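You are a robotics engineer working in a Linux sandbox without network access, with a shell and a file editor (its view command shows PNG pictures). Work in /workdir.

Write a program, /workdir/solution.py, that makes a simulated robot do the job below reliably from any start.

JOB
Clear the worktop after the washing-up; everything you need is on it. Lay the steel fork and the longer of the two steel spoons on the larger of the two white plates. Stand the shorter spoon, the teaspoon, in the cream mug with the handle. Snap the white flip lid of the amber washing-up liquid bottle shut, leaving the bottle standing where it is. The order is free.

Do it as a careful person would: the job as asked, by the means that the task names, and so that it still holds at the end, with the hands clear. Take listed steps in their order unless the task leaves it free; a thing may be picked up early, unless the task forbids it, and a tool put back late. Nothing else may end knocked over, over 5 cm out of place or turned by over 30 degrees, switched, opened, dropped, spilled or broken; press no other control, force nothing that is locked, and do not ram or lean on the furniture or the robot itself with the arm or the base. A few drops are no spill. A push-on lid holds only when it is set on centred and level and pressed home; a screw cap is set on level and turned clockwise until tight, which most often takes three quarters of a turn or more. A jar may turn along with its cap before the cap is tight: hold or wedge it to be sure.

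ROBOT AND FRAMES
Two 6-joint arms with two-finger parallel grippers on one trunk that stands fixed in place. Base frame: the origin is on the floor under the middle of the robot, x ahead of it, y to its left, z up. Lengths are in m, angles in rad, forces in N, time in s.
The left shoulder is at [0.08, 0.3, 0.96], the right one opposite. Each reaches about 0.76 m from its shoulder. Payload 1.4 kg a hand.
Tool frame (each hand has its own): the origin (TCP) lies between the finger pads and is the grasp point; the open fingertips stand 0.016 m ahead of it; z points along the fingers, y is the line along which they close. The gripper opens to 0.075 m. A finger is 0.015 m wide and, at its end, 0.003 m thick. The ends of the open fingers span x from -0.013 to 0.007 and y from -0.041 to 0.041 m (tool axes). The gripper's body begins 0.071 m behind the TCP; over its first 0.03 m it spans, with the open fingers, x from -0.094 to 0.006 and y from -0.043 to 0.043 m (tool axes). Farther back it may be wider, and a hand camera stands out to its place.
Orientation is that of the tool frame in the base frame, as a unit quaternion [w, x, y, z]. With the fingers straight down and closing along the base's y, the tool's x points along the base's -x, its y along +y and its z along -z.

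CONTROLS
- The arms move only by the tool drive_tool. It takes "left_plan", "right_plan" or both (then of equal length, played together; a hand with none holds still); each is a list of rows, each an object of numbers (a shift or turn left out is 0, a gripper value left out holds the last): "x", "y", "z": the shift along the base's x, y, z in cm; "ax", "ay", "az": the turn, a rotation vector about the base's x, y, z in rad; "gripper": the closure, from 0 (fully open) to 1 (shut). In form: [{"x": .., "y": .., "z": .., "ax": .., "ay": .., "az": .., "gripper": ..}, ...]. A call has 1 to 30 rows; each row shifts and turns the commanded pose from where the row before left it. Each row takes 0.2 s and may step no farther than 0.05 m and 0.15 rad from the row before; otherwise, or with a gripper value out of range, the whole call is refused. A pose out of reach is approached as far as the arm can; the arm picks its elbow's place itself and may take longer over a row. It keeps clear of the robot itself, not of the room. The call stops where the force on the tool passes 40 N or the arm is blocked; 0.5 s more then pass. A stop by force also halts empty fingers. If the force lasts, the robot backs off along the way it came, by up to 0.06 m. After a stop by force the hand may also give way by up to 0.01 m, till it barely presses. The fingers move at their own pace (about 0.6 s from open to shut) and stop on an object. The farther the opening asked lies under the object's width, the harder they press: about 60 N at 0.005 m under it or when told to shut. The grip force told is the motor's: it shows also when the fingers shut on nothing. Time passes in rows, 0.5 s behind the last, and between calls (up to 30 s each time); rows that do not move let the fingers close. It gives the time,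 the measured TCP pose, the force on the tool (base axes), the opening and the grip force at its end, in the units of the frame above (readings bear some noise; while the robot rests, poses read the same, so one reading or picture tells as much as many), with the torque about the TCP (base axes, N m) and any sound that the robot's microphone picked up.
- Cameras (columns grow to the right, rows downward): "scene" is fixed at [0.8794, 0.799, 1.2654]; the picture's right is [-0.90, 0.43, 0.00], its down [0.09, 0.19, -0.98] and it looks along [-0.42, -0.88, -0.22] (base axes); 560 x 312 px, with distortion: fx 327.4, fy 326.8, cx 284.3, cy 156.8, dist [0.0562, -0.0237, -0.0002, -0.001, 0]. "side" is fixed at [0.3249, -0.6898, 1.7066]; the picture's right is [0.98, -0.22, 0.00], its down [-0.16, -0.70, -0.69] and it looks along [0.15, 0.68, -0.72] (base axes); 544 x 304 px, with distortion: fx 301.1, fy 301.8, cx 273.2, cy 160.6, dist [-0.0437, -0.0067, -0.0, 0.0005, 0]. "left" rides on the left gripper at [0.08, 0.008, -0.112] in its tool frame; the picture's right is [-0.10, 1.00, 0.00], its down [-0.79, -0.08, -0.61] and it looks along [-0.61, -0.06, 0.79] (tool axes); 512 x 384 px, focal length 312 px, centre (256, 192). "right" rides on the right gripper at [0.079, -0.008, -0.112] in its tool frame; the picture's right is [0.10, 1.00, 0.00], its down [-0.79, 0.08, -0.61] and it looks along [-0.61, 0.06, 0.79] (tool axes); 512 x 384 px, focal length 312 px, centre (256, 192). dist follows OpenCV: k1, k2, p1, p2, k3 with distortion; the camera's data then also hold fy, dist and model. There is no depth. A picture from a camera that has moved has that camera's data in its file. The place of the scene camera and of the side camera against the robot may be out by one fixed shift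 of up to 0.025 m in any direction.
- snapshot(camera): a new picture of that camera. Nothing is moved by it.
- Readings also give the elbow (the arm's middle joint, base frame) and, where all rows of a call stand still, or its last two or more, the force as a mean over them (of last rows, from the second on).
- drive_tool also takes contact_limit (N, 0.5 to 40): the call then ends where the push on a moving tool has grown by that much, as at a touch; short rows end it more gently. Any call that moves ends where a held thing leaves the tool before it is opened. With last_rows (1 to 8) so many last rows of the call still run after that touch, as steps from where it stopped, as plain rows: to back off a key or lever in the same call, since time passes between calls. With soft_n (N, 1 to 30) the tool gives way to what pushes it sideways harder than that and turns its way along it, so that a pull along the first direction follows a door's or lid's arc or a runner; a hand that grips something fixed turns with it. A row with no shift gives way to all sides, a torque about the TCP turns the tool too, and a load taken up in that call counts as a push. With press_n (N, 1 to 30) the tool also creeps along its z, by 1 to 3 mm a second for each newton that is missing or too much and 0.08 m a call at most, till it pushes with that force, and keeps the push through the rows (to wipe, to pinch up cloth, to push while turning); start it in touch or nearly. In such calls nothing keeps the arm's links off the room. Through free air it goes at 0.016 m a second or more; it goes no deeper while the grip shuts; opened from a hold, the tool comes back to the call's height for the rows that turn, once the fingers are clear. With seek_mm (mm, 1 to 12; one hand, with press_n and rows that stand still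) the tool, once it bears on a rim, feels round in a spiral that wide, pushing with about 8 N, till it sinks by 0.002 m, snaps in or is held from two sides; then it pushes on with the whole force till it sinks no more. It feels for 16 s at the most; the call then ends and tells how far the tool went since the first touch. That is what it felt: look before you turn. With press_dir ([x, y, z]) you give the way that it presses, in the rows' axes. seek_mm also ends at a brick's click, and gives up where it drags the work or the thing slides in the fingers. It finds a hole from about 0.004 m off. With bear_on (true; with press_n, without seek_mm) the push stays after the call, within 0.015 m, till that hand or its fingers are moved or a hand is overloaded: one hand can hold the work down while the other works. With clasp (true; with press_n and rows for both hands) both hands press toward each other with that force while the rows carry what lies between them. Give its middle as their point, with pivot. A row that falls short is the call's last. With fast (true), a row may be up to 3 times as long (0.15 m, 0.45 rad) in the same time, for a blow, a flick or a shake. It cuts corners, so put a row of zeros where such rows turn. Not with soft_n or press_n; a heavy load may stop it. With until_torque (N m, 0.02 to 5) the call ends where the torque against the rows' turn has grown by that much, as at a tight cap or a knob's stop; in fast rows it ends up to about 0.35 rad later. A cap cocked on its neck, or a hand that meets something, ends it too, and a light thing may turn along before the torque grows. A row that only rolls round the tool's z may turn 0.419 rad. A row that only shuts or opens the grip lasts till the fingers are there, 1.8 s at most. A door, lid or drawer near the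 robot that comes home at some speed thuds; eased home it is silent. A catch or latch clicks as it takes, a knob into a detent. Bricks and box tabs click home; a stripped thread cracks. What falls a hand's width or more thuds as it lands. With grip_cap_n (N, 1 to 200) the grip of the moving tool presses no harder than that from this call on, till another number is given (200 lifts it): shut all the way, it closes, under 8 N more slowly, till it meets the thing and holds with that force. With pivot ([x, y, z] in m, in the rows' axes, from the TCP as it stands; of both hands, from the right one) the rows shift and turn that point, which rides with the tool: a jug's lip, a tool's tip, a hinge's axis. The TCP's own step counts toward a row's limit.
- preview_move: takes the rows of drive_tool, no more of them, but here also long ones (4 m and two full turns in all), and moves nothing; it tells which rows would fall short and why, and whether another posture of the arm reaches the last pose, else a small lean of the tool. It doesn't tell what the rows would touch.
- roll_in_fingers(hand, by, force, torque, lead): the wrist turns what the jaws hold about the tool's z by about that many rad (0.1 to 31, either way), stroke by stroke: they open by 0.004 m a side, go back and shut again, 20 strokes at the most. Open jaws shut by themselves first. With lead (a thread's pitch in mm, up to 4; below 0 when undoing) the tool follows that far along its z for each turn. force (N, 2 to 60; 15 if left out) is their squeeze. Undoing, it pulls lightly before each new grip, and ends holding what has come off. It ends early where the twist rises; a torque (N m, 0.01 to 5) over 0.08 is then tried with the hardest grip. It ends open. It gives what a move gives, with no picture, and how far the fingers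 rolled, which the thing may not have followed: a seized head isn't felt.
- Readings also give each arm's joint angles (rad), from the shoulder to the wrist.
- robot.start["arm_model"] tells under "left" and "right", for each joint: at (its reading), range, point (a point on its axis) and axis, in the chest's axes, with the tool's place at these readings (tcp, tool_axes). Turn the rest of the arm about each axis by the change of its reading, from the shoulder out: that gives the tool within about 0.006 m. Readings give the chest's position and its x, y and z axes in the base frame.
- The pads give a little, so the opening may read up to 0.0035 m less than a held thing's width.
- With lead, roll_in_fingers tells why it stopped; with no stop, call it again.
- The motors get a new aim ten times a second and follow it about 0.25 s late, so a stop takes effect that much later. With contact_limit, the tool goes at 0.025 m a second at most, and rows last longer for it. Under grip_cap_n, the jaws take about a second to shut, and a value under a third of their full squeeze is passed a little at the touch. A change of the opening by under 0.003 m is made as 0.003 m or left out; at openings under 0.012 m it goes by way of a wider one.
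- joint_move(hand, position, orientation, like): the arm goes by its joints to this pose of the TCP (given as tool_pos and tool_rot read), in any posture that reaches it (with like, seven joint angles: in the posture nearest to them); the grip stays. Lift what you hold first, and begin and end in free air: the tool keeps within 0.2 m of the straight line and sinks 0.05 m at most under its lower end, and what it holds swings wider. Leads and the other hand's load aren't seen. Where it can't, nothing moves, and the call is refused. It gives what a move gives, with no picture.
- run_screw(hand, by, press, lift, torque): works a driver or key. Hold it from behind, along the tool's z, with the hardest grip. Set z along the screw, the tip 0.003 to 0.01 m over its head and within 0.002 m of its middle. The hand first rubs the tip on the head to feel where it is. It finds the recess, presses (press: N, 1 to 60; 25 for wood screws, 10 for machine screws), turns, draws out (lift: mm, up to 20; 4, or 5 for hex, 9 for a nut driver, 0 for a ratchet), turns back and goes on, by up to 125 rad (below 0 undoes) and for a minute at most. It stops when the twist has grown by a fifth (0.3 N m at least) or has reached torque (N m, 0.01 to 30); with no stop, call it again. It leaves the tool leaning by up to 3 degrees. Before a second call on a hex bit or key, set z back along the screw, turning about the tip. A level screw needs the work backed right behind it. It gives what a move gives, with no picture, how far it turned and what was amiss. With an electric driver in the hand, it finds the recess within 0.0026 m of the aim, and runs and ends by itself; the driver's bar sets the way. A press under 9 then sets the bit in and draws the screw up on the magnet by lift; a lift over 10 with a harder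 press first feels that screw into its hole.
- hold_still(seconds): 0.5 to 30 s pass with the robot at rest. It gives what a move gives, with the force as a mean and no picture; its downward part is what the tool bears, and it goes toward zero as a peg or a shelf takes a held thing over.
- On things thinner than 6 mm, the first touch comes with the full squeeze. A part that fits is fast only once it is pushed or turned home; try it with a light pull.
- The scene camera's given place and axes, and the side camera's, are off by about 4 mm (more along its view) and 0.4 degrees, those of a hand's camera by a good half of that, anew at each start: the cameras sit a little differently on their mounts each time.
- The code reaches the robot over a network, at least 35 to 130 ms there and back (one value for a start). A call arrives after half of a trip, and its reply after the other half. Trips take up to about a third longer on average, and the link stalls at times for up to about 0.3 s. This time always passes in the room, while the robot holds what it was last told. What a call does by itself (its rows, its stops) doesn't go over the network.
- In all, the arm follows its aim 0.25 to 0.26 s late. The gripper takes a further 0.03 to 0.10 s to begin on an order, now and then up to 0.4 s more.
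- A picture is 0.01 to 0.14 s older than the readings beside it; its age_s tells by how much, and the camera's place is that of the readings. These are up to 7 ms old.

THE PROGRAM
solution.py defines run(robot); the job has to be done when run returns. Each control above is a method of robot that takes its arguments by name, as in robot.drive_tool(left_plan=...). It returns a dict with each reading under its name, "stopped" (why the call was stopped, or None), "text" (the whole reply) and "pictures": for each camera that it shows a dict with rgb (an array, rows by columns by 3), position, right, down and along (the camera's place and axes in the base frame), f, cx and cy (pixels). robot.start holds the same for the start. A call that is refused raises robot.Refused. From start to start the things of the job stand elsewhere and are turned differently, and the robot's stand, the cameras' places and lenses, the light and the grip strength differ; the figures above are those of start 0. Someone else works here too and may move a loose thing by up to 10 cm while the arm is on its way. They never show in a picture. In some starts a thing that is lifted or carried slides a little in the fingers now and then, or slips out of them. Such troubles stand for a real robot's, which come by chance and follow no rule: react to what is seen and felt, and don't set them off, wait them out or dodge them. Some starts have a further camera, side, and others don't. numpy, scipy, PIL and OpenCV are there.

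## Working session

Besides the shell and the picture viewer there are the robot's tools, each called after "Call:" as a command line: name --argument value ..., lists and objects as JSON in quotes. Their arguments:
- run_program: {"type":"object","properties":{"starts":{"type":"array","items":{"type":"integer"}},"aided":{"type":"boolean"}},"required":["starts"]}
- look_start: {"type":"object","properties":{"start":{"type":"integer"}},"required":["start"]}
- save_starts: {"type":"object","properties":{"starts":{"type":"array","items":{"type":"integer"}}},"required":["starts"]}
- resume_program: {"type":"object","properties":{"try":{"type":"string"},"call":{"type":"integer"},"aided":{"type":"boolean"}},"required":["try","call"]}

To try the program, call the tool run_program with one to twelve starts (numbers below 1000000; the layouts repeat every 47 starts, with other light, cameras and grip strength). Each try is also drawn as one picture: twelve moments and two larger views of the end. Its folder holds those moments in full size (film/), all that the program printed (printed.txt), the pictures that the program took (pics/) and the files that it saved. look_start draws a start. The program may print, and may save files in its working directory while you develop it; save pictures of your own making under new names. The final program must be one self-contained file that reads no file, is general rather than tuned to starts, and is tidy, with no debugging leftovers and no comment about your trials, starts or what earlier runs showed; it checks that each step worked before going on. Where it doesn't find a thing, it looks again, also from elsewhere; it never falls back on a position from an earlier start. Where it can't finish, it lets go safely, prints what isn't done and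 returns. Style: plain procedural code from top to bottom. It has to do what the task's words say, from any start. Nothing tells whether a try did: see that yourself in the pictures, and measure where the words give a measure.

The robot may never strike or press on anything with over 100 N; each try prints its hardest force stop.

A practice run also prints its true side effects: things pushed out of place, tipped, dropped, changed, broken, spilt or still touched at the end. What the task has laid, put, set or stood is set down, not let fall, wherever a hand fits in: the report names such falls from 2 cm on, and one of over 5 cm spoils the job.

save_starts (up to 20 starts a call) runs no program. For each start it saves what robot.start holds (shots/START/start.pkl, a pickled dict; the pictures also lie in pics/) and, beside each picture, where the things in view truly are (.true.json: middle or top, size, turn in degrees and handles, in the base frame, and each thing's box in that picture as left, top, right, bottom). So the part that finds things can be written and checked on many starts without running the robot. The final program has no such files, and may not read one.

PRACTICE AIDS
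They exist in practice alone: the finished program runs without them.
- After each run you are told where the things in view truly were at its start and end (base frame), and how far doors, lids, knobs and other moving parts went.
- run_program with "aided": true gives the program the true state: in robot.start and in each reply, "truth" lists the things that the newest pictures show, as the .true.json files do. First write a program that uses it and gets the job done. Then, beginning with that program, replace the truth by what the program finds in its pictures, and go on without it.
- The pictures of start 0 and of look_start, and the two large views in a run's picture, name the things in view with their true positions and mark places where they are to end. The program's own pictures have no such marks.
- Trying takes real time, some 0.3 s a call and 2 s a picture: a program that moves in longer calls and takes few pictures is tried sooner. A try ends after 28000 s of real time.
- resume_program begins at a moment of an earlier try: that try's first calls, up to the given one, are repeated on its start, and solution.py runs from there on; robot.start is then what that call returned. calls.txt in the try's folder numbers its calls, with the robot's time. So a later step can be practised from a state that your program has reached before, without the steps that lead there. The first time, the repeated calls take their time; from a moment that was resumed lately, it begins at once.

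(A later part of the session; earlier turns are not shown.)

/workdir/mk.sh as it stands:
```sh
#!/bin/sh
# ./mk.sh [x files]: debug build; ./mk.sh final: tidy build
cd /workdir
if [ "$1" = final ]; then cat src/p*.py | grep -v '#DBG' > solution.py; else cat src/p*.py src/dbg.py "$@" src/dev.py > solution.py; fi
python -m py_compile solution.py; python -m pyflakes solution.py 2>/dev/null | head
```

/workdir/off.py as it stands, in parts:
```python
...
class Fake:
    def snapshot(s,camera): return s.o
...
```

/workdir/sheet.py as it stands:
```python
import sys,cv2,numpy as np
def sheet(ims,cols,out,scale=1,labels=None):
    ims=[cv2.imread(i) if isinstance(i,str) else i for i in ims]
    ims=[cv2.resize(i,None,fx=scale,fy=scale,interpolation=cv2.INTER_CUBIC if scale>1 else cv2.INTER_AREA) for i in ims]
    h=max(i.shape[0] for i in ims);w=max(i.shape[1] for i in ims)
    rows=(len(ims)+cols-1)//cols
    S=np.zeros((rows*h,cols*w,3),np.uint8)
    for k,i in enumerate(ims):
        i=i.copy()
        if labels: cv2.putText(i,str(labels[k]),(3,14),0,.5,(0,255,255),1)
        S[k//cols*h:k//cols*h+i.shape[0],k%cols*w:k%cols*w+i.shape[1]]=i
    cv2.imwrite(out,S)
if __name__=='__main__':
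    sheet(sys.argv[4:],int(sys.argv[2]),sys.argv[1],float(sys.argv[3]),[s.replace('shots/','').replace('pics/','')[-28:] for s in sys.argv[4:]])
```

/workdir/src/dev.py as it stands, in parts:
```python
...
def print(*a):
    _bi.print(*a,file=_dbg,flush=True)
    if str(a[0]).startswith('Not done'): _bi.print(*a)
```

View /workdir/runs/021_start70/film.png

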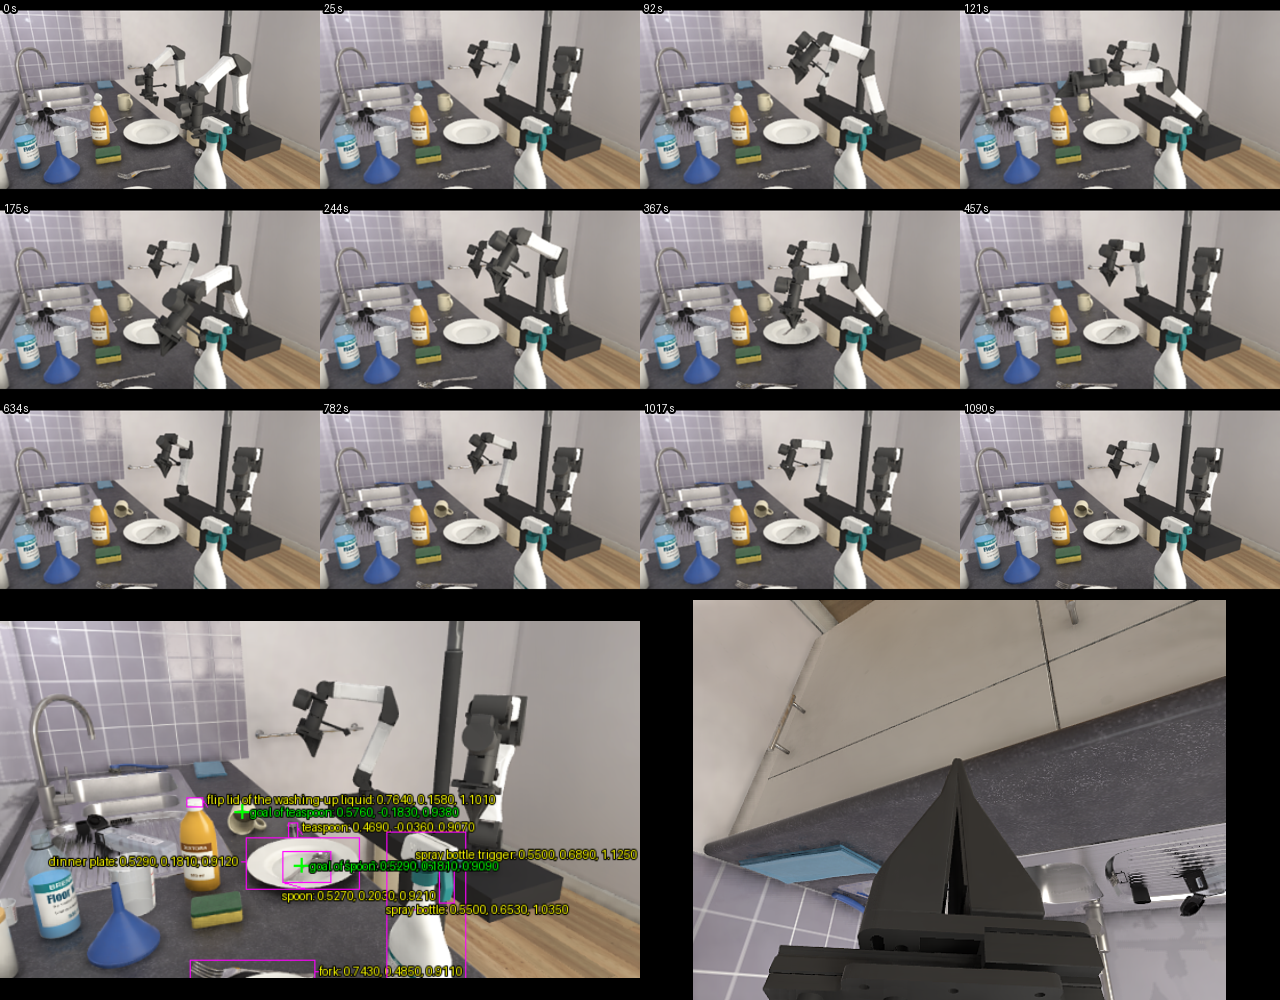

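```bash
cd /workdir && ls runs/021_start70 runs/021_start70/pics | head -30; ls runs/021_start70/pics/*.png | wc -l; sed -n 60,135p runs/021_start70/calls.txt | cut -c1-170; cat view.py; cat src/dbg.py src/dev.py
```

```text
runs/021_start70:
calls.txt
film
film.png
pics
printed.txt
solution.py

runs/021_start70/pics:
000_left.json
000_left.png
000_right.json
000_right.png
000_scene.json
000_scene.png
000_side.json
000_side.png
007_left.json
007_left.png
010_left.json
010_left.png
012_left.json
012_left.png
014_left.json
014_left.png
017_left.json
017_left.png
019_left.json
019_left.png
024_right.json
198
60 122.5 s drive_tool
61 123.9 s drive_tool
62 128.7 s drive_tool
63 133.3 s drive_tool
64 134.3 s drive_tool
65 139.8 s drive_tool
66 139.9 s snapshot
67 142.7 s drive_tool
68 142.9 s snapshot
69 147.6 s drive_tool
70 148.8 s drive_tool
71 152.7 s drive_tool
72 152.8 s snapshot
73 156.1 s drive_tool
74 156.2 s snapshot
75 159.5 s drive_tool
76 163.6 s drive_tool
77 165.0 s drive_tool
78 165.1 s snapshot
79 166.9 s drive_tool
80 168.7 s drive_tool
81 170.1 s drive_tool
82 170.2 s snapshot
83 171.7 s drive_tool
84 173.5 s drive_tool
85 174.7 s drive_tool
86 175.7 s drive_tool
87 178.0 s drive_tool
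88 178.1 s snapshot
89 180.4 s drive_tool
90 180.5 s snapshot
91 183.0 s drive_tool
92 183.1 s snapshot
93 197.5 s drive_tool
94 201.2 s drive_tool
95 202.6 s drive_tool
96 202.6 s snapshot
97 204.3 s drive_tool
98 206.1 s drive_tool
99 207.5 s drive_tool
100 208.7 s drive_tool
101 210.1 s drive_tool
102 210.2 s snapshot
103 212.3 s drive_tool
104 213.5 s drive_tool
105 214.9 s drive_tool
106 216.1 s drive_tool
107 218.1 s drive_tool
108 219.3 s drive_tool
109 220.3 s drive_tool
110 222.7 s drive_tool
111 222.8 s snapshot
112 225.7 s drive_tool
113 225.8 s snapshot
114 228.9 s drive_tool
115 229.0 s snapshot
116 243.8 s drive_tool
117 247.0 s drive_tool
118 248.4 s drive_tool
119 248.5 s snapshot
120 250.0 s drive_tool
121 251.8 s drive_tool
122 253.2 s drive_tool
123 253.2 s snapshot
124 255.4 s drive_tool
125 256.6 s drive_tool
126 257.7 s drive_tool
127 259.9 s drive_tool
128 261.1 s drive_tool
129 262.1 s drive_tool
130 264.4 s drive_tool
131 264.5 s snapshot
132 267.2 s drive_tool
133 267.3 s snapshot
134 269.9 s drive_tool
135 270.0 s snapshot
from off import *
# view.py cols scale run:k,k,k run:k,k
ims=[];labs=[]
for a in sys.argv[3:]:
    r,ks=a.split(':');V=[o['pictures'][k['camera']]['rgb'] for n,k,o in log('runs/'+r.replace('_','_start')) if n=='snapshot' and k['camera'] in HANDS]
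    for k in ks.split(','): ims.append(np.array(V[int(k)],np.uint8)[:290][::-1,::-1,::-1]);labs.append(r+' '+k)
sheet(ims,int(sys.argv[1]),'v/a.png',float(sys.argv[2]),labs)

np.set_printoptions(suppress=True,linewidth=200,precision=3)
_TN={'plate':'dinner plate','spray':'spray bottle','bottle':'washing-up liquid'};_LN='flip lid of the washing-up liquid'
def _T(job): return getattr(job.get('robot'),'truth',{})
def _n(job): return len(getattr(job.get('robot'),'log',[0]))-1
def mm(v): return (np.asarray(v)*1000).round().astype(int)
def st(job,hand,tag,tool):
    n=job['now'];t=tool_now(job,hand)
    print(' ',tag,f'c{_n(job)}','tipz',mm(carried(t,FINGERTIP[None])[0,2]-TOP),'err',mm((t-tool)[:3,3]),np.degrees(turn_vector(t[:3,:3]@tool[:3,:3].T)).round(1),'F',np.round(n[hand+'_contact_force']),'w',n[hand+'_width'],n[hand+'_grasp_force'])
def tr(job,name):
    t=_T(job).get(name)
    if t: print('   truth',name,t['centre'],t.get('yaw'),t.get('tilt'),t.get('foot_top_z'))
def inhand(job,hand,name,grasp):
    if _T(job):
        job['robot'].snapshot(camera='scene')
        t=_T(job).get(name);f=tool_now(job,hand)@np.linalg.inv(grasp)
        print('    inhand',mm(carried(np.linalg.inv(f),np.array([t['centre']]))[0]),t.get('tilt'),np.degrees(np.arccos(f[2,2])).round())
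def gdesc(g):
    z=g[:3,2];f=g[0,0]>0;return f"{'B' if f else 'H'} t{np.degrees(np.arcsin(z[0]*(-1 if f else 1))):.0f} b{np.degrees(np.arcsin(g[2,1])):.0f} s{g[0,3]*1000:.0f}"
def dbg_note(job,name,pose,score,n):
    t=_T(job).get(_TN.get(name,name));print('note',name,pose.round(3),round(float(score),2),f'v{len(job["views"])-n}+{n}',*(('truth',t['centre'],t.get('yaw'),t.get('tilt')) if t else ()))
def dbg_confirm(job,name,pose,old,seen,score):
    print('  confirm',name,f'v{len(job["views"])-1}',mm(pose-old)[:3],'seen',round(float(seen),2),'score',round(float(score/(seen+1e-6)),2))
def dbg_lid(job,hand,tag,cap):
    if _T(job): job['robot'].snapshot(camera='scene')
    t=_T(job).get(_LN);tl=tool_now(job,hand);a=true_tool(job,hand,job['arms'][hand]['aim'])
    print('  ',tag,f'c{_n(job)}','pad',mm(carried(tl,PAD[None])[0]-cap),'aim',mm(carried(a,PAD[None])[0]-cap),'pitch',np.degrees(np.arcsin(-tl[2,2])).round(1),'F',np.round(job['now'][hand+'_contact_force']),*((t['now'],mm(t['pivot'])) if t else ()))
def dbg_lidtruth(job):
    t=_T(job).get(_LN)
    if t: d=np.cross(UP,t['axis']);print('   truth lid',np.degrees(heading(d)).round()%360,t['now'],'cap err',mm(job['things']['bottle']['pose'][:2]-(t['pivot']+.016*d/norm(d))[:2]))

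import pickle as _pk, time as _tm, traceback as _tb, builtins as _bi
class _Rec:
    def __init__(s, r): s.r=r; s.start=r.start; s.Refused=r.Refused; s.log=[('start',{},dict(r.start))]; s.truth={}; s._t(r.start)
    def _t(s,o):
        for t in o.get('truth',[]):
            if 'centre' in t: s.truth[t['name']]=t
    def __getattr__(s, n):
        def f(**k):
            o=getattr(s.r,n)(**k); s.log.append((n,k,o)); s._t(o)
            if o.get('stopped') or o.get('heard'): print('  !!call',len(s.log)-1,o.get('stopped'),o.get('heard'))
            return o
        return f
_run=run
def run(robot):
    r=_Rec(robot)
    try: _run(r)
    except Exception: print(_tb.format_exc()); raise
    finally: _pk.dump(r.log,open('log.pkl','wb'))
_dbg=open('dbg.txt','w')
def print(*a):
    _bi.print(*a,file=_dbg,flush=True)
    if str(a[0]).startswith('Not done'): _bi.print(*a)
```

```bash
cd /workdir && cat > pv.py <<'E'
from off import *
# pv.py cols scale rundir call,call
ims=[];labs=[]
import glob
for k in sys.argv[4].split(','):
    f=sorted(glob.glob(f'runs/{sys.argv[3].replace("_","_start")}/pics/{int(k):03d}_*.png'))[0]
    ims.append(cv2.imread(f)[:290][::-1,::-1].copy());labs.append(f.split('/')[-1])
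sheet(ims,int(sys.argv[1]),'v/a.png',float(sys.argv[2]),labs)
E
ls runs/021_start70/pics/*.png | xargs -n1 basename | sed 's/.png//;s/_left/L/;s/_right/R/' | tr '\n' ' '; python pv.py 4 0.7 021_70 78,82,88,92,96,102,111,115,119,123,131,135
```

```text
000L 000R 000_scene 000_side 007L 010L 012L 014L 017L 019L 024R 026R 029R 031R 033R 036R 042R 044R 049L 052L 055L 082R 084R 089L 092L 097L 101L 108L 110L 112L 117L 124L 134L 136L 138L 143L 147L 156L 158L 160L 165L 171L 180L 182L 184L 187L 189L 191L 196L 200L 210L 215L 221L 223L 226L 229R 234R 240R 257R 259R 261R 264R 269L 275L 291L 294L 298L 301L 304L 308L 321L 323L 326L 329L 331L 333L 335L 337L 339L 343R 345R 347R 350R 352R 354R 358L 360L 362L 364L 366L 368L 372R 374R 377R 379R 381R 383R 387L 389L 391L 393L 395L 397L 401R 404R 406R 408R 410R 412R 415L 417L 419L 422L 424L 427L 429L 431L 433L 435L 437L 441R 443R 445R 447R 450R 452R 456L 458L 460L 462L 464L 466L 470R 472R 474R 476R 478R 481R 485L 487L 489L 491L 493L 495L 499R 501R 503R 505R 507R 509R 513L 515L 519L 525L 533L 536L 538L 540L 542L 544L 547L 549L 551L 553L 556L 558L 562R 564R 566R 568R 570R 572R 576L 578L 580L 582L 584L 586L 590R 593R 595R 597R 599R 601R 605L 607L 609L 611L 613L 615L 619R 621R 623R 625R 627R 630R 633L 635L Traceback (most recent call last):
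  File "/workdir/pv.py", line 6, in <module>
    f=sorted(glob.glob(f'runs/{sys.argv[3].replace("_","_start")}/pics/{int(k):03d}_*.png'))[0]
      ~~~~~~~~~~~~~~~~~~~~~~~~~~~~~~~~~~~~~~~~~~~~~~~~~~~~~~~~~~~~~~~~~~~~~~~~~~~~~~~~~~~~~~^^^
IndexError: list index out of range
```

```bash
cd /workdir && python pv.py 4 0.7 021_70 97,101,108,112,117,124,134,138,143,147,156,160,165,171,180,184 && echo ok
```

```text
ok
```

View /workdir/v/a.png

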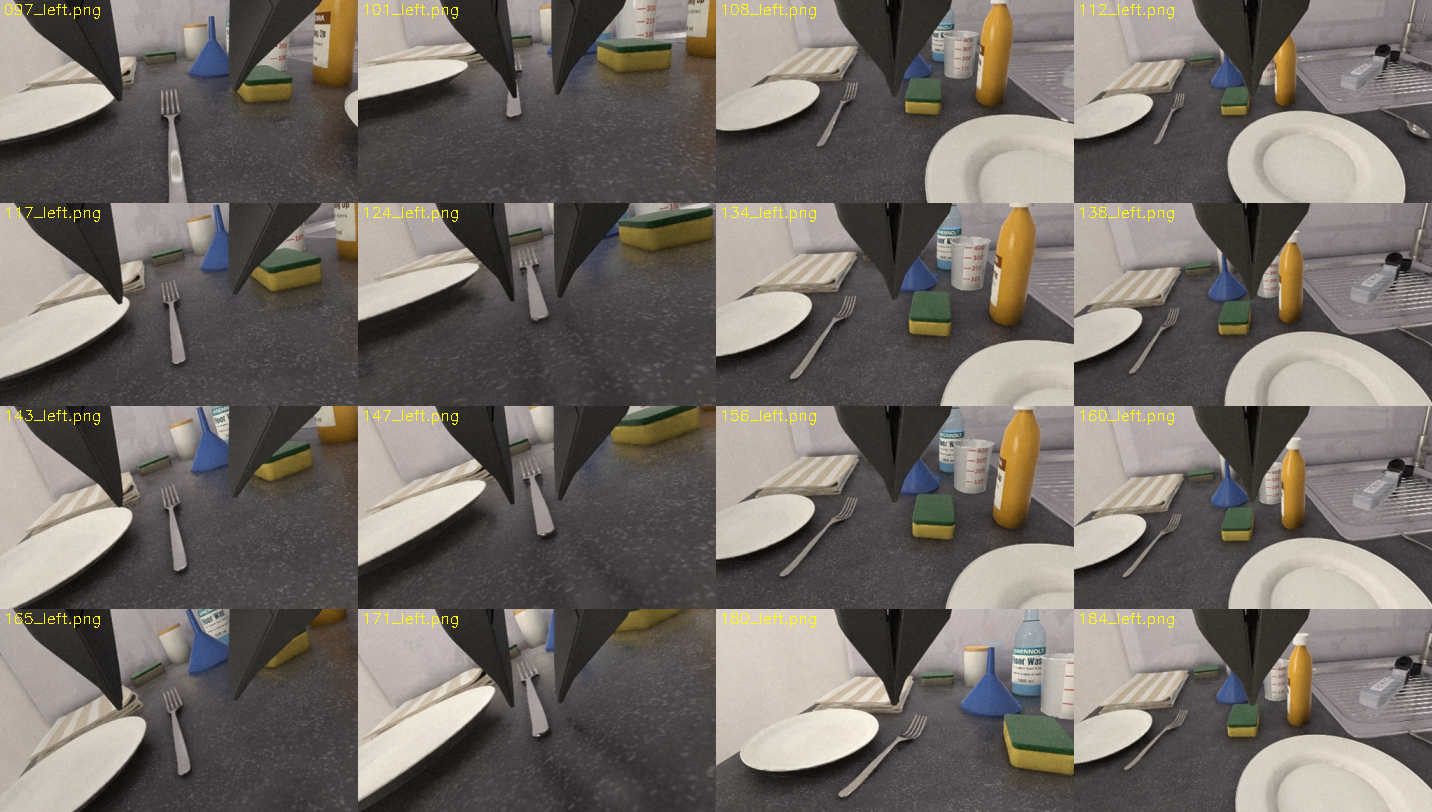

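```bash
cd /workdir && cp solution.py final_v1.py && rm -rf src_old6 && cp -r src src_old6 && ./mk.sh && python pv.py 4 0.7 021_70 229,234,240,257,259,261,264,269,275,291,294,298,301,304,308,321 && echo ok; sed -n 195,275p runs/021_start70/calls.txt | awk '{printf "%s:%s:%s ", $1,$2,substr($4,1,1)}'
```

```text
ok
195:388.7:s 196:394.3:d 197:397.8:d 198:397.9:s 199:407.1:d 200:409.5:d 201:411.8:d 202:411.9:s 203:413.8:d 204:415.6:d 205:416.7:d 206:418.1:d 207:419.7:d 208:419.9:s 209:422.3:d 210:423.5:d 211:426.1:d 212:427.1:d 213:431.6:d 214:432.6:d 215:434.3:d 216:435.7:d 217:436.9:d 218:438.1:d 219:439.3:d 220:440.5:d 221:442.6:d 222:443.8:d 223:446.3:d 224:446.4:s 225:448.8:d 226:448.8:s 227:451.6:d 228:451.7:s 229:457.5:d 230:457.6:s 231:463.0:d 232:464.0:d 233:469.1:d 234:470.5:d 235:470.5:s 236:472.1:d 237:473.7:d 238:475.1:d 239:476.4:d 240:477.8:d 241:477.9:s 242:480.0:d 243:481.2:d 244:483.4:d 245:484.4:d 246:491.1:d 247:497.7:d 248:498.8:d 249:500.0:d 250:501.4:d 251:502.8:d 252:503.8:d 253:510.6:d 254:515.8:d 255:515.9:s 256:523.0:d 257:527.0:d 258:527.1:s 259:534.1:d 260:537.9:d 261:538.0:s 262:545.1:d 263:548.1:d 264:548.4:s 265:555.5:d 266:558.9:d 267:559.0:s 268:566.1:d 269:569.4:d 270:569.4:s 271:576.6:d 272:579.4:d 273:580.5:d 274:581.7:d 275:582.9:d 
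```

Call:
run_program --starts '[70]'

```text
start 70: the program ran to its end; ended at 520 s after 275 calls; force stops 0; side effects: none; picture: runs/022_start70/film.png
truly, at the start (base frame, m): fork middle [0.662, 0.439, 0.911], turned -5.0 degrees; dinner plate middle [0.529, 0.181, 0.912], turned 171.0 degrees; spoon middle [0.444, 0.495, 0.909], turned -108.0 degrees; teaspoon middle [0.614, -0.054, 0.908], turned -178.0 degrees; mug top [0.55, -0.22, 0.907], turned 115.0 degrees; flip lid of the washing-up liquid middle [0.757, 0.144, 1.113], turned to 70.0 degrees (shut 0.0, open 150.0); mug middle [0.542, -0.204, 0.947], turned 115.0 degrees; spray bottle middle [0.55, 0.653, 1.035], turned -90.0 degrees
truly, at the end (base frame, m): fork middle [0.53, 0.16, 0.923], turned 0.0 degrees; dinner plate middle [0.529, 0.181, 0.912], turned 171.0 degrees; spoon middle [0.533, 0.208, 0.921], turned -163.0 degrees; teaspoon middle [0.563, -0.204, 0.97], turned -131.0 degrees; mug top [0.55, -0.22, 0.907], turned 115.0 degrees; flip lid of the washing-up liquid middle [0.764, 0.158, 1.101], turned to -0.0 degrees (shut 0.0, open 150.0); mug middle [0.542, -0.204, 0.947], turned 115.0 degrees; spray bottle middle [0.55, 0.653, 1.035], turned -90.0 degrees; spray bottle trigger middle [0.55, 0.689, 1.125], turned to -0.0 degrees (shut 0.0, open 20.0)
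truly, parts that move: flip lid of the washing-up liquid turns from 0 (shut) to 150 (open) degrees: 70 at the start, -0 to 70 on the way, -0 at the end; spray bottle trigger turns from 0 (shut) to 20 (open) degrees: -0 at the start, -0 to -0 on the way, -0 at the end; middle cupboard drawer slides from 0 (shut) to 665 (open) mm: 0 at the start, 0 to 0 on the way, 0 at the end; tank lid turns from 0 (shut) to 160 (open) degrees: 141.2 at the start, 141.2 to 141.2 on the way, 141.2 at the end; top drawer unit drawer slides from 0 (shut) to 665 (open) mm: 0 at the start, 0 to 0 on the way, 0 at the end; second drawer unit drawer slides from 0 (shut) to 665 (open) mm: 0 at the start, 0 to 0 on the way, 0 at the end
```

View /workdir/v/a.png

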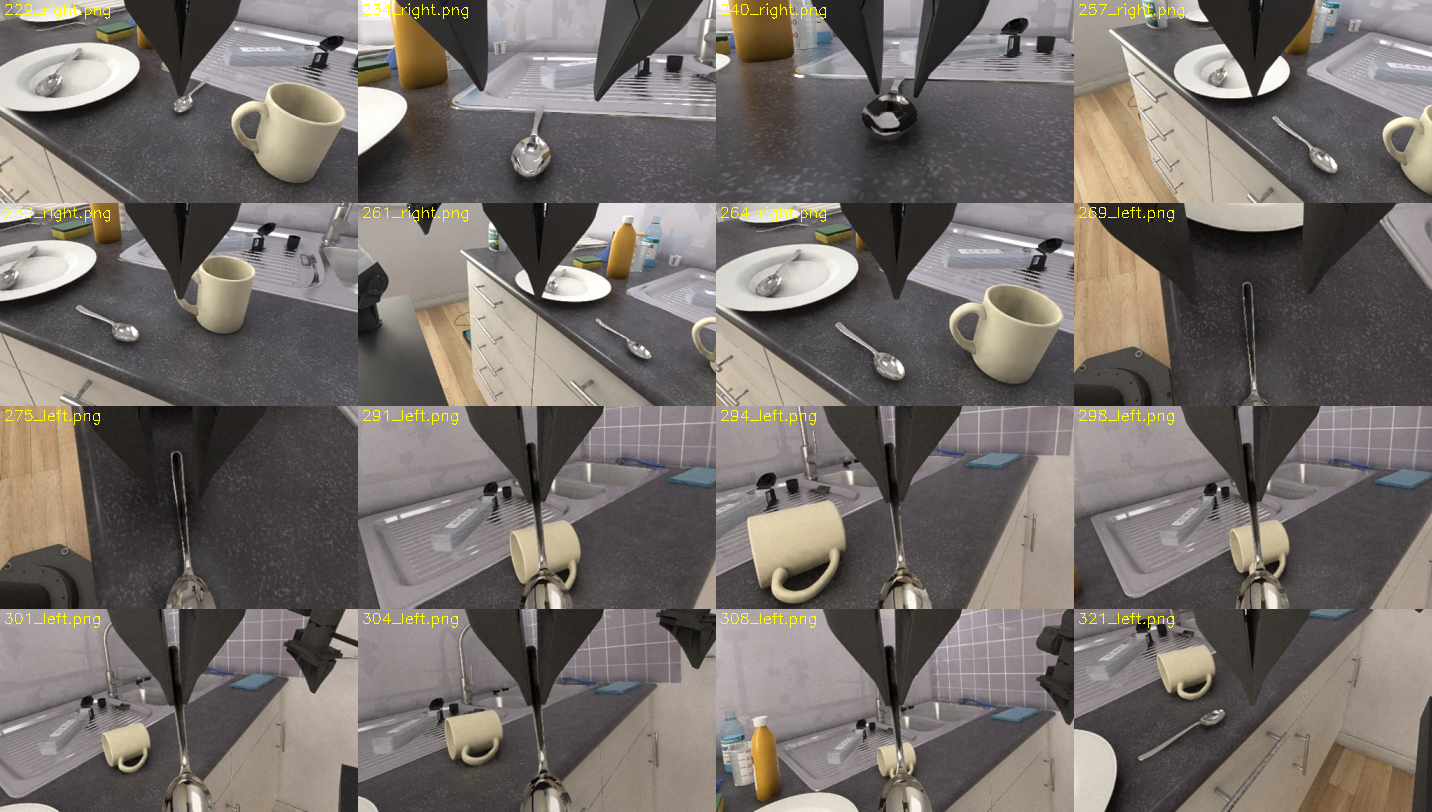

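```bash
cd /workdir && grep -v '^   [sdp]' runs/022_start70/dbg.txt | cut -c1-170
```

```text
note plate [0.528 0.181 0.    0.    0.    0.   ] 0.59 v0+12
note mug [ 0.545 -0.218  0.     0.     0.     0.   ] 0.53 v0+12
note bottle [ 0.757  0.158 -0.4    0.     0.     0.   ] 0.49 v0+12
note spray [ 0.553  0.65  -1.571  0.     0.     0.   ] 0.8 v0+12
note spoon [ 0.443  0.493  4.417 -0.     0.     0.028] 0.69 v0+12
note fork [ 0.654  0.435 -0.106 -0.     0.    -0.032] 0.59 v0+12
note teaspoon [ 0.612 -0.052  3.179  0.     0.     0.   ] 0.55 v0+12
note teaspoon [ 0.615 -0.052  3.178 -0.     0.    -0.004] 0.78 v12+3
  confirm bottle v18 [ 3  0 33] seen 1.0 score 0.83
  confirm bottle v18 [   2    0 -133] seen 1.0 score 0.81
  confirm bottle v18 [-2 -1 33] seen 1.0 score 0.84
  confirm bottle v18 [  0   0 -33] seen 1.0 score 0.8
lid [60. 70.] 0.4 19
cap shift [ 0.001  0.002 -0.002] 0.55 away 0.32
   way c53 pad [-25 -42  54] aim [-23 -47  49] pitch 3.7 F [-4.  2. -1.]
   way c55 pad [-25 -45  21] aim [-29 -45  31] pitch 3.6 F [ 8. -2.  3.]
   way c57 pad [-18 -28  23] aim [-16 -26  15] pitch 3.6 F [-6.  1. -2.]
   way c58 pad [-10 -17  21] aim [ -7 -13  14] pitch 3.7 F [ 0. -0.  1.]
   way c59 pad [ 0  1 20] aim [ 3  4 13] pitch 3.9 F [-9.  2. -3.]
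  !!call 61 None click
   back c62 pad [-119   24   36] aim [-123   23   44] pitch 25.3 F [ 7. -2.  3.]
  confirm bottle v23 [ 0  1 67] seen 1.0 score 0.83
  confirm bottle v23 [  1   0 -67] seen 1.0 score 0.81
  confirm bottle v23 [-1  0  0] seen 1.0 score 0.84
  confirm bottle v23 [ 0  0 33] seen 1.0 score 0.8
lid [54.  0.] 0.44 24
== fork left H t40 b0 s-15 plate
  hover c76 tipz 61 err [-3 -2  4] [-0.1  0.   0.1] F [ 0. -1.  0.] w 0.0 45.5
  confirm fork v24 [ 7  5 10] seen 0.96 score 0.57
  confirm fork v25 [ 5 -2  0] seen 0.89 score 0.53
  near c84 tipz 15 err [ 1  1 -1] [-0.2 -0.1 -0.1] F [-1.  1.  1.] w 0.0255 0.1
  down c85 tipz 3 err [4 3 2] [ 0.1 -0.4 -0. ] F [-9. -3.  1.] w 0.0255 0.2
  lifted c88 tipz 48 err [-2  0  3] [0.  0.1 0.2] F [-9. -2. -3.] w 0.0066 59.0
  over c92 tipz 46 err [0 0 1] [-0.2 -0.3  0.1] F [ 3. -1. -0.] w 0.0066 58.6
  confirm plate v26 [ 1 -2  0] seen 0.36 score 0.89
  low c97 tipz 20 err [ 1  0 -1] [-0.1  0.3 -0. ] F [-9.  2. -2.] w 0.0066 59.2
  confirm plate v27 [1 0 0] seen 0.28 score 0.87
  end c99 tipz 18 err [ 3 -1  3] [-0.3 -0.5 -0.1] F [ 2. -2.  2.] w 0.0066 59.3
note fork [ 0.528  0.161 -0.01   0.013 -0.06  -0.12 ] 0.78 v28+3
== spoon left B t20 b0 s-11 plate
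  hover c110 tipz 72 err [-2 -2  1] [-0.1 -0.5 -0.7] F [ 2.  0. -0.] w 0.0 45.6
  confirm spoon v31 [2 2 0] seen 0.79 score 0.51
  confirm spoon v32 [  1   0 -10] seen 0.82 score 0.0
  MISSED c117 tipz 18 err [-3 -7 18] [-0.2  0.1  0. ] F [-3. -2. -1.] w 0.0262 0.1
note spoon [ 0.456  0.403  4.351 -0.     0.     0.3  ] 0.78 v33+3
== spoon left B t20 b0 s-10 plate
  hover c129 tipz 72 err [-3  0  2] [-0.5 -0.1 -0.1] F [-4.  0. -2.] w 0.0 43.4
  confirm spoon v36 [-1  0  0] seen 0.79 score 0.54
  confirm spoon v37 [0 0 0] seen 0.82 score 0.49
  near c137 tipz 16 err [ 0  0 -2] [ 0.   0.4 -0. ] F [-1. -0. -2.] w 0.0259 0.1
  down c138 tipz 2 err [2 1 2] [ 0.3 -0.7  0. ] F [ 1. -1.  4.] w 0.0259 0.0
  lifted c141 tipz 38 err [-3  0 -7] [-0.2  1.  -0.1] F [-1. -0. -2.] w 0.0073 58.8
  over c144 tipz 44 err [ 0 -1 -1] [-0.2 -0.  -0.4] F [-10.   1.  -5.] w 0.0073 59.3
  confirm plate v38 [2 1 0] seen 0.28 score 0.86
  low c149 tipz 21 err [ 0  0 -1] [-0.2 -0.2 -0. ] F [ 0.  1. -0.] w 0.0018 58.4
  confirm plate v39 [0 0 0] seen 0.25 score 0.8
  end c151 tipz 20 err [1 0 3] [-0.2 -0.6 -0.1] F [11. -3.  3.] w 0.0018 59.2
note spoon [ 0.532  0.209  3.429  0.014 -0.06  -0.092] 0.77 v40+3
  confirm mug v43 [ 3 -2  0] seen 1.0 score 0.9
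== teaspoon right B t40 b9 s8 None
  hover c165 tipz 63 err [-1 -1  5] [ 0.  -0.1  0.1] F [ 0. -0.  1.] w 0.0 41.4
  confirm teaspoon v44 [ 1 -2  0] seen 1.0 score 0.46
  confirm teaspoon v45 [1 0 0] seen 0.9 score 0.38
  near c173 tipz 12 err [-1  0 -4] [-0.3  0.6  0.1] F [-4. -1. -2.] w 0.0231 0.0
  down c174 tipz 6 err [1 2 5] [ 0.1 -0.2  0.1] F [-8. -3. -1.] w 0.0227 0.1
  lifted c177 tipz 49 err [0 0 4] [0.1 0.3 0. ] F [-6. -3. -3.] w 0.0018 59.4
  over c179 tipz 46 err [-1  0  1] [-0.   0.   0.1] F [-7. -2. -2.] w 0.0018 58.7
  low c182 tipz 6 err [0 1 0] [ 0.2 -0.2  0. ] F [0. 2. 2.] w 0.0018 58.9
  end c183 tipz 5 err [2 1 5] [ 0.5 -0.7 -0. ] F [5. 2. 4.] w 0.0018 58.5
note teaspoon [ 0.464 -0.06  -1.408 -0.     0.     0.272] 0.87 v46+3
  confirm mug v49 [1 0 0] seen 1.0 score 0.91
== teaspoon left H t30 b0 s-24 None
  hover c197 tipz 68 err [0 3 3] [-0.   0.   0.6] F [-6.  4. -2.] w 0.0 45.8
  confirm teaspoon v50 [-1 -1 10] seen 1.0 score 0.39
  confirm teaspoon v51 [0 0 0] seen 0.81 score 0.39
  near c205 tipz 14 err [ 0 -1 -3] [0.1 0.  0.1] F [-1.  0. -0.] w 0.0259 0.1
  down c206 tipz 3 err [-1  1  3] [-0.   0.2  0.2] F [-4.  5.  2.] w 0.0259 0.4
  lifted c209 tipz 48 err [-1  1  3] [ 0.1 -0.2  0.2] F [-5.  4. -2.] w 0.0059 59.3
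  over c212 tipz 44 err [ 0  0 -1] [0.2 0.3 0.2] F [-7.  6. -3.] w 0.0059 58.9
  low c214 tipz 6 err [0 0 0] [-0.1 -0.   0.1] F [ 6. -5.  4.] w 0.0059 59.2
  end c215 tipz 5 err [ 1 -1  5] [-0.3 -0.3  0.2] F [ 5. -4.  4.] w 0.0059 58.5
note teaspoon [ 0.529 -0.061 -0.524 -0.     0.     0.028] 0.85 v52+3
  confirm mug v55 [0 0 0] seen 1.0 score 0.9
== teaspoon right B t-20 b0 s-19 mug
  hover c229 tipz 75 err [ 1 -2  4] [ 0.7 -0.1 -0.5] F [-5. -4. -2.] w 0.0 45.3
  confirm teaspoon v56 [-2  2 10] seen 0.82 score 0.53
  confirm teaspoon v57 [0 0 0] seen 0.82 score 0.58
  near c234 tipz 18 err [ 0  2 -1] [-0.1 -0.4 -0.1] F [8. 8. 3.] w 0.0248 0.1
  down c235 tipz 5 err [2 1 5] [ 0.3 -1.2 -0.1] F [4. 5. 4.] w 0.0248 0.3
  lifted c238 tipz 49 err [0 0 4] [-0.1 -0.3  0.2] F [-4. -4. -3.] w 0.0063 59.3
  over c240 tipz 190 err [0 0 0] [0.1 0.4 0.1] F [-6.  0. -4.] w 0.0063 59.2
  confirm mug v58 [0 0 0] seen 0.0 score 0.0
  low c244 tipz 92 err [ 0  0 -1] [-0.1  0.1 -0.2] F [5. 1. 1.] w 0.0063 58.7
  confirm mug v59 [0 0 0] seen 0.52 score 0.51
  end c246 tipz 88 err [0 1 1] [-0.1  0.1 -0.2] F [5. 0. 1.] w 0.0063 59.0
in mug 0.59 [ 0.58  -0.184  1.017] 63
  confirm plate v63 [-1  0  0] seen 1.0 score 0.81
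  confirm fork v64 [  1  -1 -11] seen 1.0 score 0.25
note fork [ 0.53   0.161 -0.006  0.013 -0.06  -0.152] 0.75 v65+3
  confirm spoon v68 [-4 -2  0] seen 1.0 score 0.26
note spoon [ 0.531  0.209  3.429  0.014 -0.06  -0.064] 0.87 v69+3
Done: lid shut
Done: fork on the plate
Done: spoon on the plate
Done: teaspoon in the mug
```

```bash
cd /workdir && cat > probe.py <<'E'
import cv2, numpy as np
def run(robot):
    s = robot.start
    for h in ("left", "right"):
        print(h, s[h+"_tool_pos"], s[h+"_joint angles"], s[h+"_contact_force"], s[h+"_width"], s[h+"_elbow"])
    print("stopped", s.get("stopped"), s.get("heard"))
    for c in ("scene", "side", "right"):
        r = robot.snapshot(camera=c)
        for t in r.get("truth", []):
            if t["name"] in ("mug", "teaspoon", "fork") and c == "side":
                print(t["name"], t.get("centre"), t.get("yaw"), t.get("tilt"))
E
cp probe.py solution.py; cat off.py | head -80
```

```text
import pickle,glob,os,sys,cv2,time,numpy as np
from sheet import sheet
from summ import things
np.set_printoptions(suppress=True,linewidth=200,precision=3)
for _f in sorted(glob.glob('/workdir/src/p*.py'))+['/workdir/src/dbg.py']: exec(compile(open(_f).read(),_f,'exec'))
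def runs(n): return sorted(glob.glob(f'runs/{n:03d}_start*'),key=lambda s:int(s.split('start')[1].split('_')[0]))
def truth(run): return things(int(run.split('start')[1].split('_')[0])%47)
def log(run): return pickle.load(open(run+'/log.pkl','rb'))
class Fake:
    def snapshot(s,camera): return s.o
def replay(run,upto=None,cache=True):
    f=f'{run}/job{upto}.pkl'
    if cache and os.path.exists(f): return pickle.load(open(f,'rb'))
    L=log(run);r=Fake();r.start=L[0][2]
    job={"robot": r, "now": r.start, "views": [], "ties": [], "things":{}, "arms": {h: describe_arm(r.start, h) for h in HANDS}}
    for i,(n,k,o) in enumerate(L):
        if n=='snapshot':
            if k['camera'] in HANDS:
                r.o=o;look(job,k['camera'])['call']=i
                if upto and len(job['views'])>=upto: break
        elif 'left_tool_pos' in o: job['now']={a:b for a,b in o.items() if a!='pictures'}
    job['robot']=None
    for v in job['views']: del v['speckle'];v['derived']={}
    if cache: pickle.dump(job,open(f,'wb'))
    return job
```

Call:
resume_program --try "021_start70" --call 246 --aided true

```text
start 70: the program ran to its end; ended at 491 s after 3 calls; force stops 0; side effects: teaspoon is still touched; picture: runs/023_start70/film.png
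truly, at the start (base frame, m): fork middle [0.662, 0.439, 0.911], turned -5.0 degrees; dinner plate middle [0.529, 0.181, 0.912], turned 171.0 degrees; spoon middle [0.444, 0.495, 0.909], turned -108.0 degrees; teaspoon middle [0.614, -0.054, 0.908], turned -178.0 degrees; mug top [0.55, -0.22, 0.907], turned 115.0 degrees; flip lid of the washing-up liquid middle [0.757, 0.144, 1.113], turned to 70.0 degrees (shut 0.0, open 150.0); mug middle [0.542, -0.204, 0.947], turned 115.0 degrees; spray bottle middle [0.55, 0.653, 1.035], turned -90.0 degrees
truly, at the end (base frame, m): fork middle [0.739, 0.48, 0.911], turned -22.0 degrees; dinner plate middle [0.529, 0.181, 0.912], turned 171.0 degrees; spoon middle [0.527, 0.203, 0.921], turned -147.0 degrees; teaspoon middle [0.541, 0.337, 1.005], turned -116.0 degrees; mug top [0.55, -0.22, 0.907], turned 115.0 degrees; flip lid of the washing-up liquid middle [0.764, 0.158, 1.101], turned to -0.0 degrees (shut 0.0, open 150.0); sponge middle [0.76, 0.29, 0.916]; spray bottle middle [0.55, 0.653, 1.035], turned -90.0 degrees; washing-up liquid middle [0.764, 0.157, 0.997], turned 150.0 degrees; washing-up liquid cap middle [0.764, 0.157, 1.091], turned 150.0 degrees; top drawer unit drawer middle [0.725, 0.44, 0.777], slid to 0.0 (shut 0.0, open 0.665); spray bottle trigger middle [0.55, 0.689, 1.125], turned to -0.0 degrees (shut 0.0, open 20.0); side plate middle [0.76, 0.605, 0.91], turned -90.0 degrees; mug middle [0.542, -0.204, 0.947], turned 115.0 degrees; funnel middle [0.93, 0.3, 0.962], turned -60.0 degrees; measuring beaker middle [0.9, 0.185, 0.953], turned -90.0 degrees
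truly, parts that move: flip lid of the washing-up liquid turns from 0 (shut) to 150 (open) degrees: 70 at the start, -0 to 70 on the way, -0 at the end; spray bottle trigger turns from 0 (shut) to 20 (open) degrees: -0 at the start, -0 to -0 on the way, -0 at the end; middle cupboard drawer slides from 0 (shut) to 665 (open) mm: 0 at the start, 0 to 0 on the way, 0 at the end; tank lid turns from 0 (shut) to 160 (open) degrees: 141.2 at the start, 141.2 to 141.2 on the way, 141.2 at the end; top drawer unit drawer slides from 0 (shut) to 665 (open) mm: 0 at the start, 0 to 0 on the way, 0 at the end; second drawer unit drawer slides from 0 (shut) to 665 (open) mm: 0 at the start, 0 to 0 on the way, 0 at the end
left [0.5486, 0.3562, 1.0336] [-0.169, 0.55, 0.0, 0.965, 1.122, 1.614, 0.874] [-11.1, -1.4, -6.0] 0.0063 [0.2159, 0.3259, 1.1851]
right [0.2301, -0.4128, 1.0461] [-0.581, -0.358, 0.0, 1.845, 1.319, 1.58, 0.019] [2.0, -0.4, 0.9] 0.0 [-0.0001, -0.26, 1.2069]
stopped None None
fork [0.739, 0.48, 0.911] -22.0 0
teaspoon [0.541, 0.337, 1.005] -116.0 33
mug None 115.0 None
mug [0.542, -0.204, 0.947] 115.0 0
```

Call:
resume_program --try "021_start70" --call 247 --aided true

```text
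start 70: the program ran to its end; ended at 498 s after 3 calls; force stops 0; side effects: teaspoon is still touched; picture: runs/024_start70/film.png
truly, at the start (base frame, m): fork middle [0.662, 0.439, 0.911], turned -5.0 degrees; dinner plate middle [0.529, 0.181, 0.912], turned 171.0 degrees; spoon middle [0.444, 0.495, 0.909], turned -108.0 degrees; teaspoon middle [0.614, -0.054, 0.908], turned -178.0 degrees; mug top [0.55, -0.22, 0.907], turned 115.0 degrees; flip lid of the washing-up liquid middle [0.757, 0.144, 1.113], turned to 70.0 degrees (shut 0.0, open 150.0); mug middle [0.542, -0.204, 0.947], turned 115.0 degrees; spray bottle middle [0.55, 0.653, 1.035], turned -90.0 degrees
truly, at the end (base frame, m): fork middle [0.739, 0.48, 0.911], turned -22.0 degrees; dinner plate middle [0.529, 0.181, 0.912], turned 171.0 degrees; spoon middle [0.527, 0.203, 0.921], turned -147.0 degrees; teaspoon middle [0.566, -0.196, 1.074], turned 155.0 degrees; mug top [0.55, -0.22, 0.907], turned 115.0 degrees; flip lid of the washing-up liquid middle [0.764, 0.158, 1.101], turned to -0.0 degrees (shut 0.0, open 150.0); mug middle [0.542, -0.204, 0.947], turned 115.0 degrees; middle cupboard drawer middle [0.725, -0.12, 0.777], slid to 0.0 (shut 0.0, open 0.665); fresh-water tank middle [0.89, -0.157, 0.906], turned 126.0 degrees; washing-up liquid cap middle [0.764, 0.157, 1.091], turned 150.0 degrees; washing-up liquid middle [0.764, 0.157, 0.997], turned 150.0 degrees
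truly, parts that move: flip lid of the washing-up liquid turns from 0 (shut) to 150 (open) degrees: 70 at the start, -0 to 70 on the way, -0 at the end; spray bottle trigger turns from 0 (shut) to 20 (open) degrees: -0 at the start, -0 to -0 on the way, -0 at the end; middle cupboard drawer slides from 0 (shut) to 665 (open) mm: 0 at the start, 0 to 0 on the way, 0 at the end
left [0.5486, -0.1958, 1.1243] [0.813, 0.906, 0.0, 0.571, 0.253, 1.681, 0.099] [-10.5, 11.0, -5.6] 0.0063 [0.2169, 0.1349, 1.1231]
right [0.23, -0.4128, 1.046] [-0.581, -0.358, 0.0, 1.845, 1.319, 1.58, 0.019] [2.0, -0.4, 0.8] 0.0 [-0.0001, -0.26, 1.2069]
stopped None None
fork [0.739, 0.48, 0.911] -22.0 0
teaspoon [0.566, -0.196, 1.074] 154.0 87
mug None 115.0 None
mug [0.542, -0.204, 0.947] 115.0 0
```

Call:
resume_program --try "021_start70" --call 252 --aided true

```text
start 70: the program ran to its end; ended at 504 s after 3 calls; force stops 0; side effects: teaspoon is still touched; picture: runs/025_start70/film.png
truly, at the start (base frame, m): fork middle [0.662, 0.439, 0.911], turned -5.0 degrees; dinner plate middle [0.529, 0.181, 0.912], turned 171.0 degrees; spoon middle [0.444, 0.495, 0.909], turned -108.0 degrees; teaspoon middle [0.614, -0.054, 0.908], turned -178.0 degrees; mug top [0.55, -0.22, 0.907], turned 115.0 degrees; flip lid of the washing-up liquid middle [0.757, 0.144, 1.113], turned to 70.0 degrees (shut 0.0, open 150.0); mug middle [0.542, -0.204, 0.947], turned 115.0 degrees; spray bottle middle [0.55, 0.653, 1.035], turned -90.0 degrees
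truly, at the end (base frame, m): fork middle [0.739, 0.48, 0.911], turned -22.0 degrees; dinner plate middle [0.529, 0.181, 0.912], turned 171.0 degrees; spoon middle [0.527, 0.203, 0.921], turned -147.0 degrees; teaspoon middle [0.552, -0.224, 1.068], turned 89.0 degrees; mug top [0.55, -0.22, 0.907], turned 115.0 degrees; flip lid of the washing-up liquid middle [0.764, 0.158, 1.101], turned to -0.0 degrees (shut 0.0, open 150.0); mug middle [0.542, -0.204, 0.947], turned 115.0 degrees; middle cupboard drawer middle [0.725, -0.12, 0.777], slid to 0.0 (shut 0.0, open 0.665); fresh-water tank middle [0.89, -0.157, 0.906], turned 126.0 degrees; washing-up liquid cap middle [0.764, 0.157, 1.091], turned 150.0 degrees; washing-up liquid middle [0.764, 0.157, 0.997], turned 150.0 degrees
truly, parts that move: flip lid of the washing-up liquid turns from 0 (shut) to 150 (open) degrees: 70 at the start, -0 to 70 on the way, -0 at the end; spray bottle trigger turns from 0 (shut) to 20 (open) degrees: -0 at the start, -0 to -0 on the way, -0 at the end; middle cupboard drawer slides from 0 (shut) to 665 (open) mm: 0 at the start, 0 to 0 on the way, 0 at the end
left [0.5327, -0.2236, 1.1194] [0.86, 0.937, 0.0, 0.567, 0.192, 1.688, 0.056] [4.1, -4.6, 1.7] 0.0063 [0.2119, 0.124, 1.1158]
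right [0.23, -0.4127, 1.046] [-0.583, -0.358, 0.0, 1.845, 1.319, 1.58, 0.019] [1.0, -0.5, 1.5] 0.0 [-0.0001, -0.2601, 1.2069]
stopped None None
fork [0.739, 0.48, 0.911] -22.0 0
teaspoon [0.552, -0.224, 1.068] 89.0 89
mug None 115.0 None
mug [0.542, -0.204, 0.947] 115.0 0
```

Call:
resume_program --try "021_start70" --call 253 --aided true

```text
start 70: the program ran to its end; ended at 511 s after 3 calls; force stops 0; side effects: mug tipped; mug was pushed out of place; teaspoon is still touched; picture: runs/026_start70/film.png
truly, at the start (base frame, m): fork middle [0.662, 0.439, 0.911], turned -5.0 degrees; dinner plate middle [0.529, 0.181, 0.912], turned 171.0 degrees; spoon middle [0.444, 0.495, 0.909], turned -108.0 degrees; teaspoon middle [0.614, -0.054, 0.908], turned -178.0 degrees; mug top [0.55, -0.22, 0.907], turned 115.0 degrees; flip lid of the washing-up liquid middle [0.757, 0.144, 1.113], turned to 70.0 degrees (shut 0.0, open 150.0); mug middle [0.542, -0.204, 0.947], turned 115.0 degrees; spray bottle middle [0.55, 0.653, 1.035], turned -90.0 degrees
truly, at the end (base frame, m): fork middle [0.739, 0.48, 0.911], turned -22.0 degrees; dinner plate middle [0.529, 0.181, 0.912], turned 171.0 degrees; spoon middle [0.527, 0.203, 0.921], turned -147.0 degrees; teaspoon middle [0.492, 0.308, 0.99], turned -180.0 degrees; mug top [0.576, -0.183, 0.938], turned 160.0 degrees; flip lid of the washing-up liquid middle [0.764, 0.158, 1.101], turned to -0.0 degrees (shut 0.0, open 150.0); sponge middle [0.76, 0.29, 0.916]; washing-up liquid middle [0.764, 0.157, 0.997], turned 150.0 degrees; washing-up liquid cap middle [0.764, 0.157, 1.091], turned 150.0 degrees; spray bottle middle [0.55, 0.653, 1.035], turned -90.0 degrees; spray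 bottle trigger middle [0.55, 0.689, 1.125], turned to -0.0 degrees (shut 0.0, open 20.0); side plate middle [0.76, 0.605, 0.91], turned -90.0 degrees; measuring beaker middle [0.9, 0.185, 0.953], turned -90.0 degrees; funnel middle [0.93, 0.3, 0.962], turned -60.0 degrees
truly, parts that move: flip lid of the washing-up liquid turns from 0 (shut) to 150 (open) degrees: 70 at the start, -0 to 70 on the way, -0 at the end; middle cupboard drawer slides from 0 (shut) to 665 (open) mm: 0 at the start, 0 to 0 on the way, 0 at the end; spray bottle trigger turns from 0 (shut) to 20 (open) degrees: -0 at the start, -0 to -0 on the way, -0 at the end
left [0.5115, 0.3079, 1.019] [-0.007, 0.529, 0.0, 1.005, 1.197, 1.614, 0.052] [8.1, -0.4, 3.2] 0.0063 [0.2129, 0.3009, 1.1881]
right [0.2298, -0.4127, 1.0458] [-0.583, -0.358, 0.0, 1.845, 1.321, 1.58, 0.019] [1.8, -0.3, 0.6] 0.0 [-0.0001, -0.26, 1.2069]
stopped None None
fork [0.739, 0.48, 0.911] -22.0 0
teaspoon [0.492, 0.308, 0.99] -180.0 30
mug None 160.0 None
```

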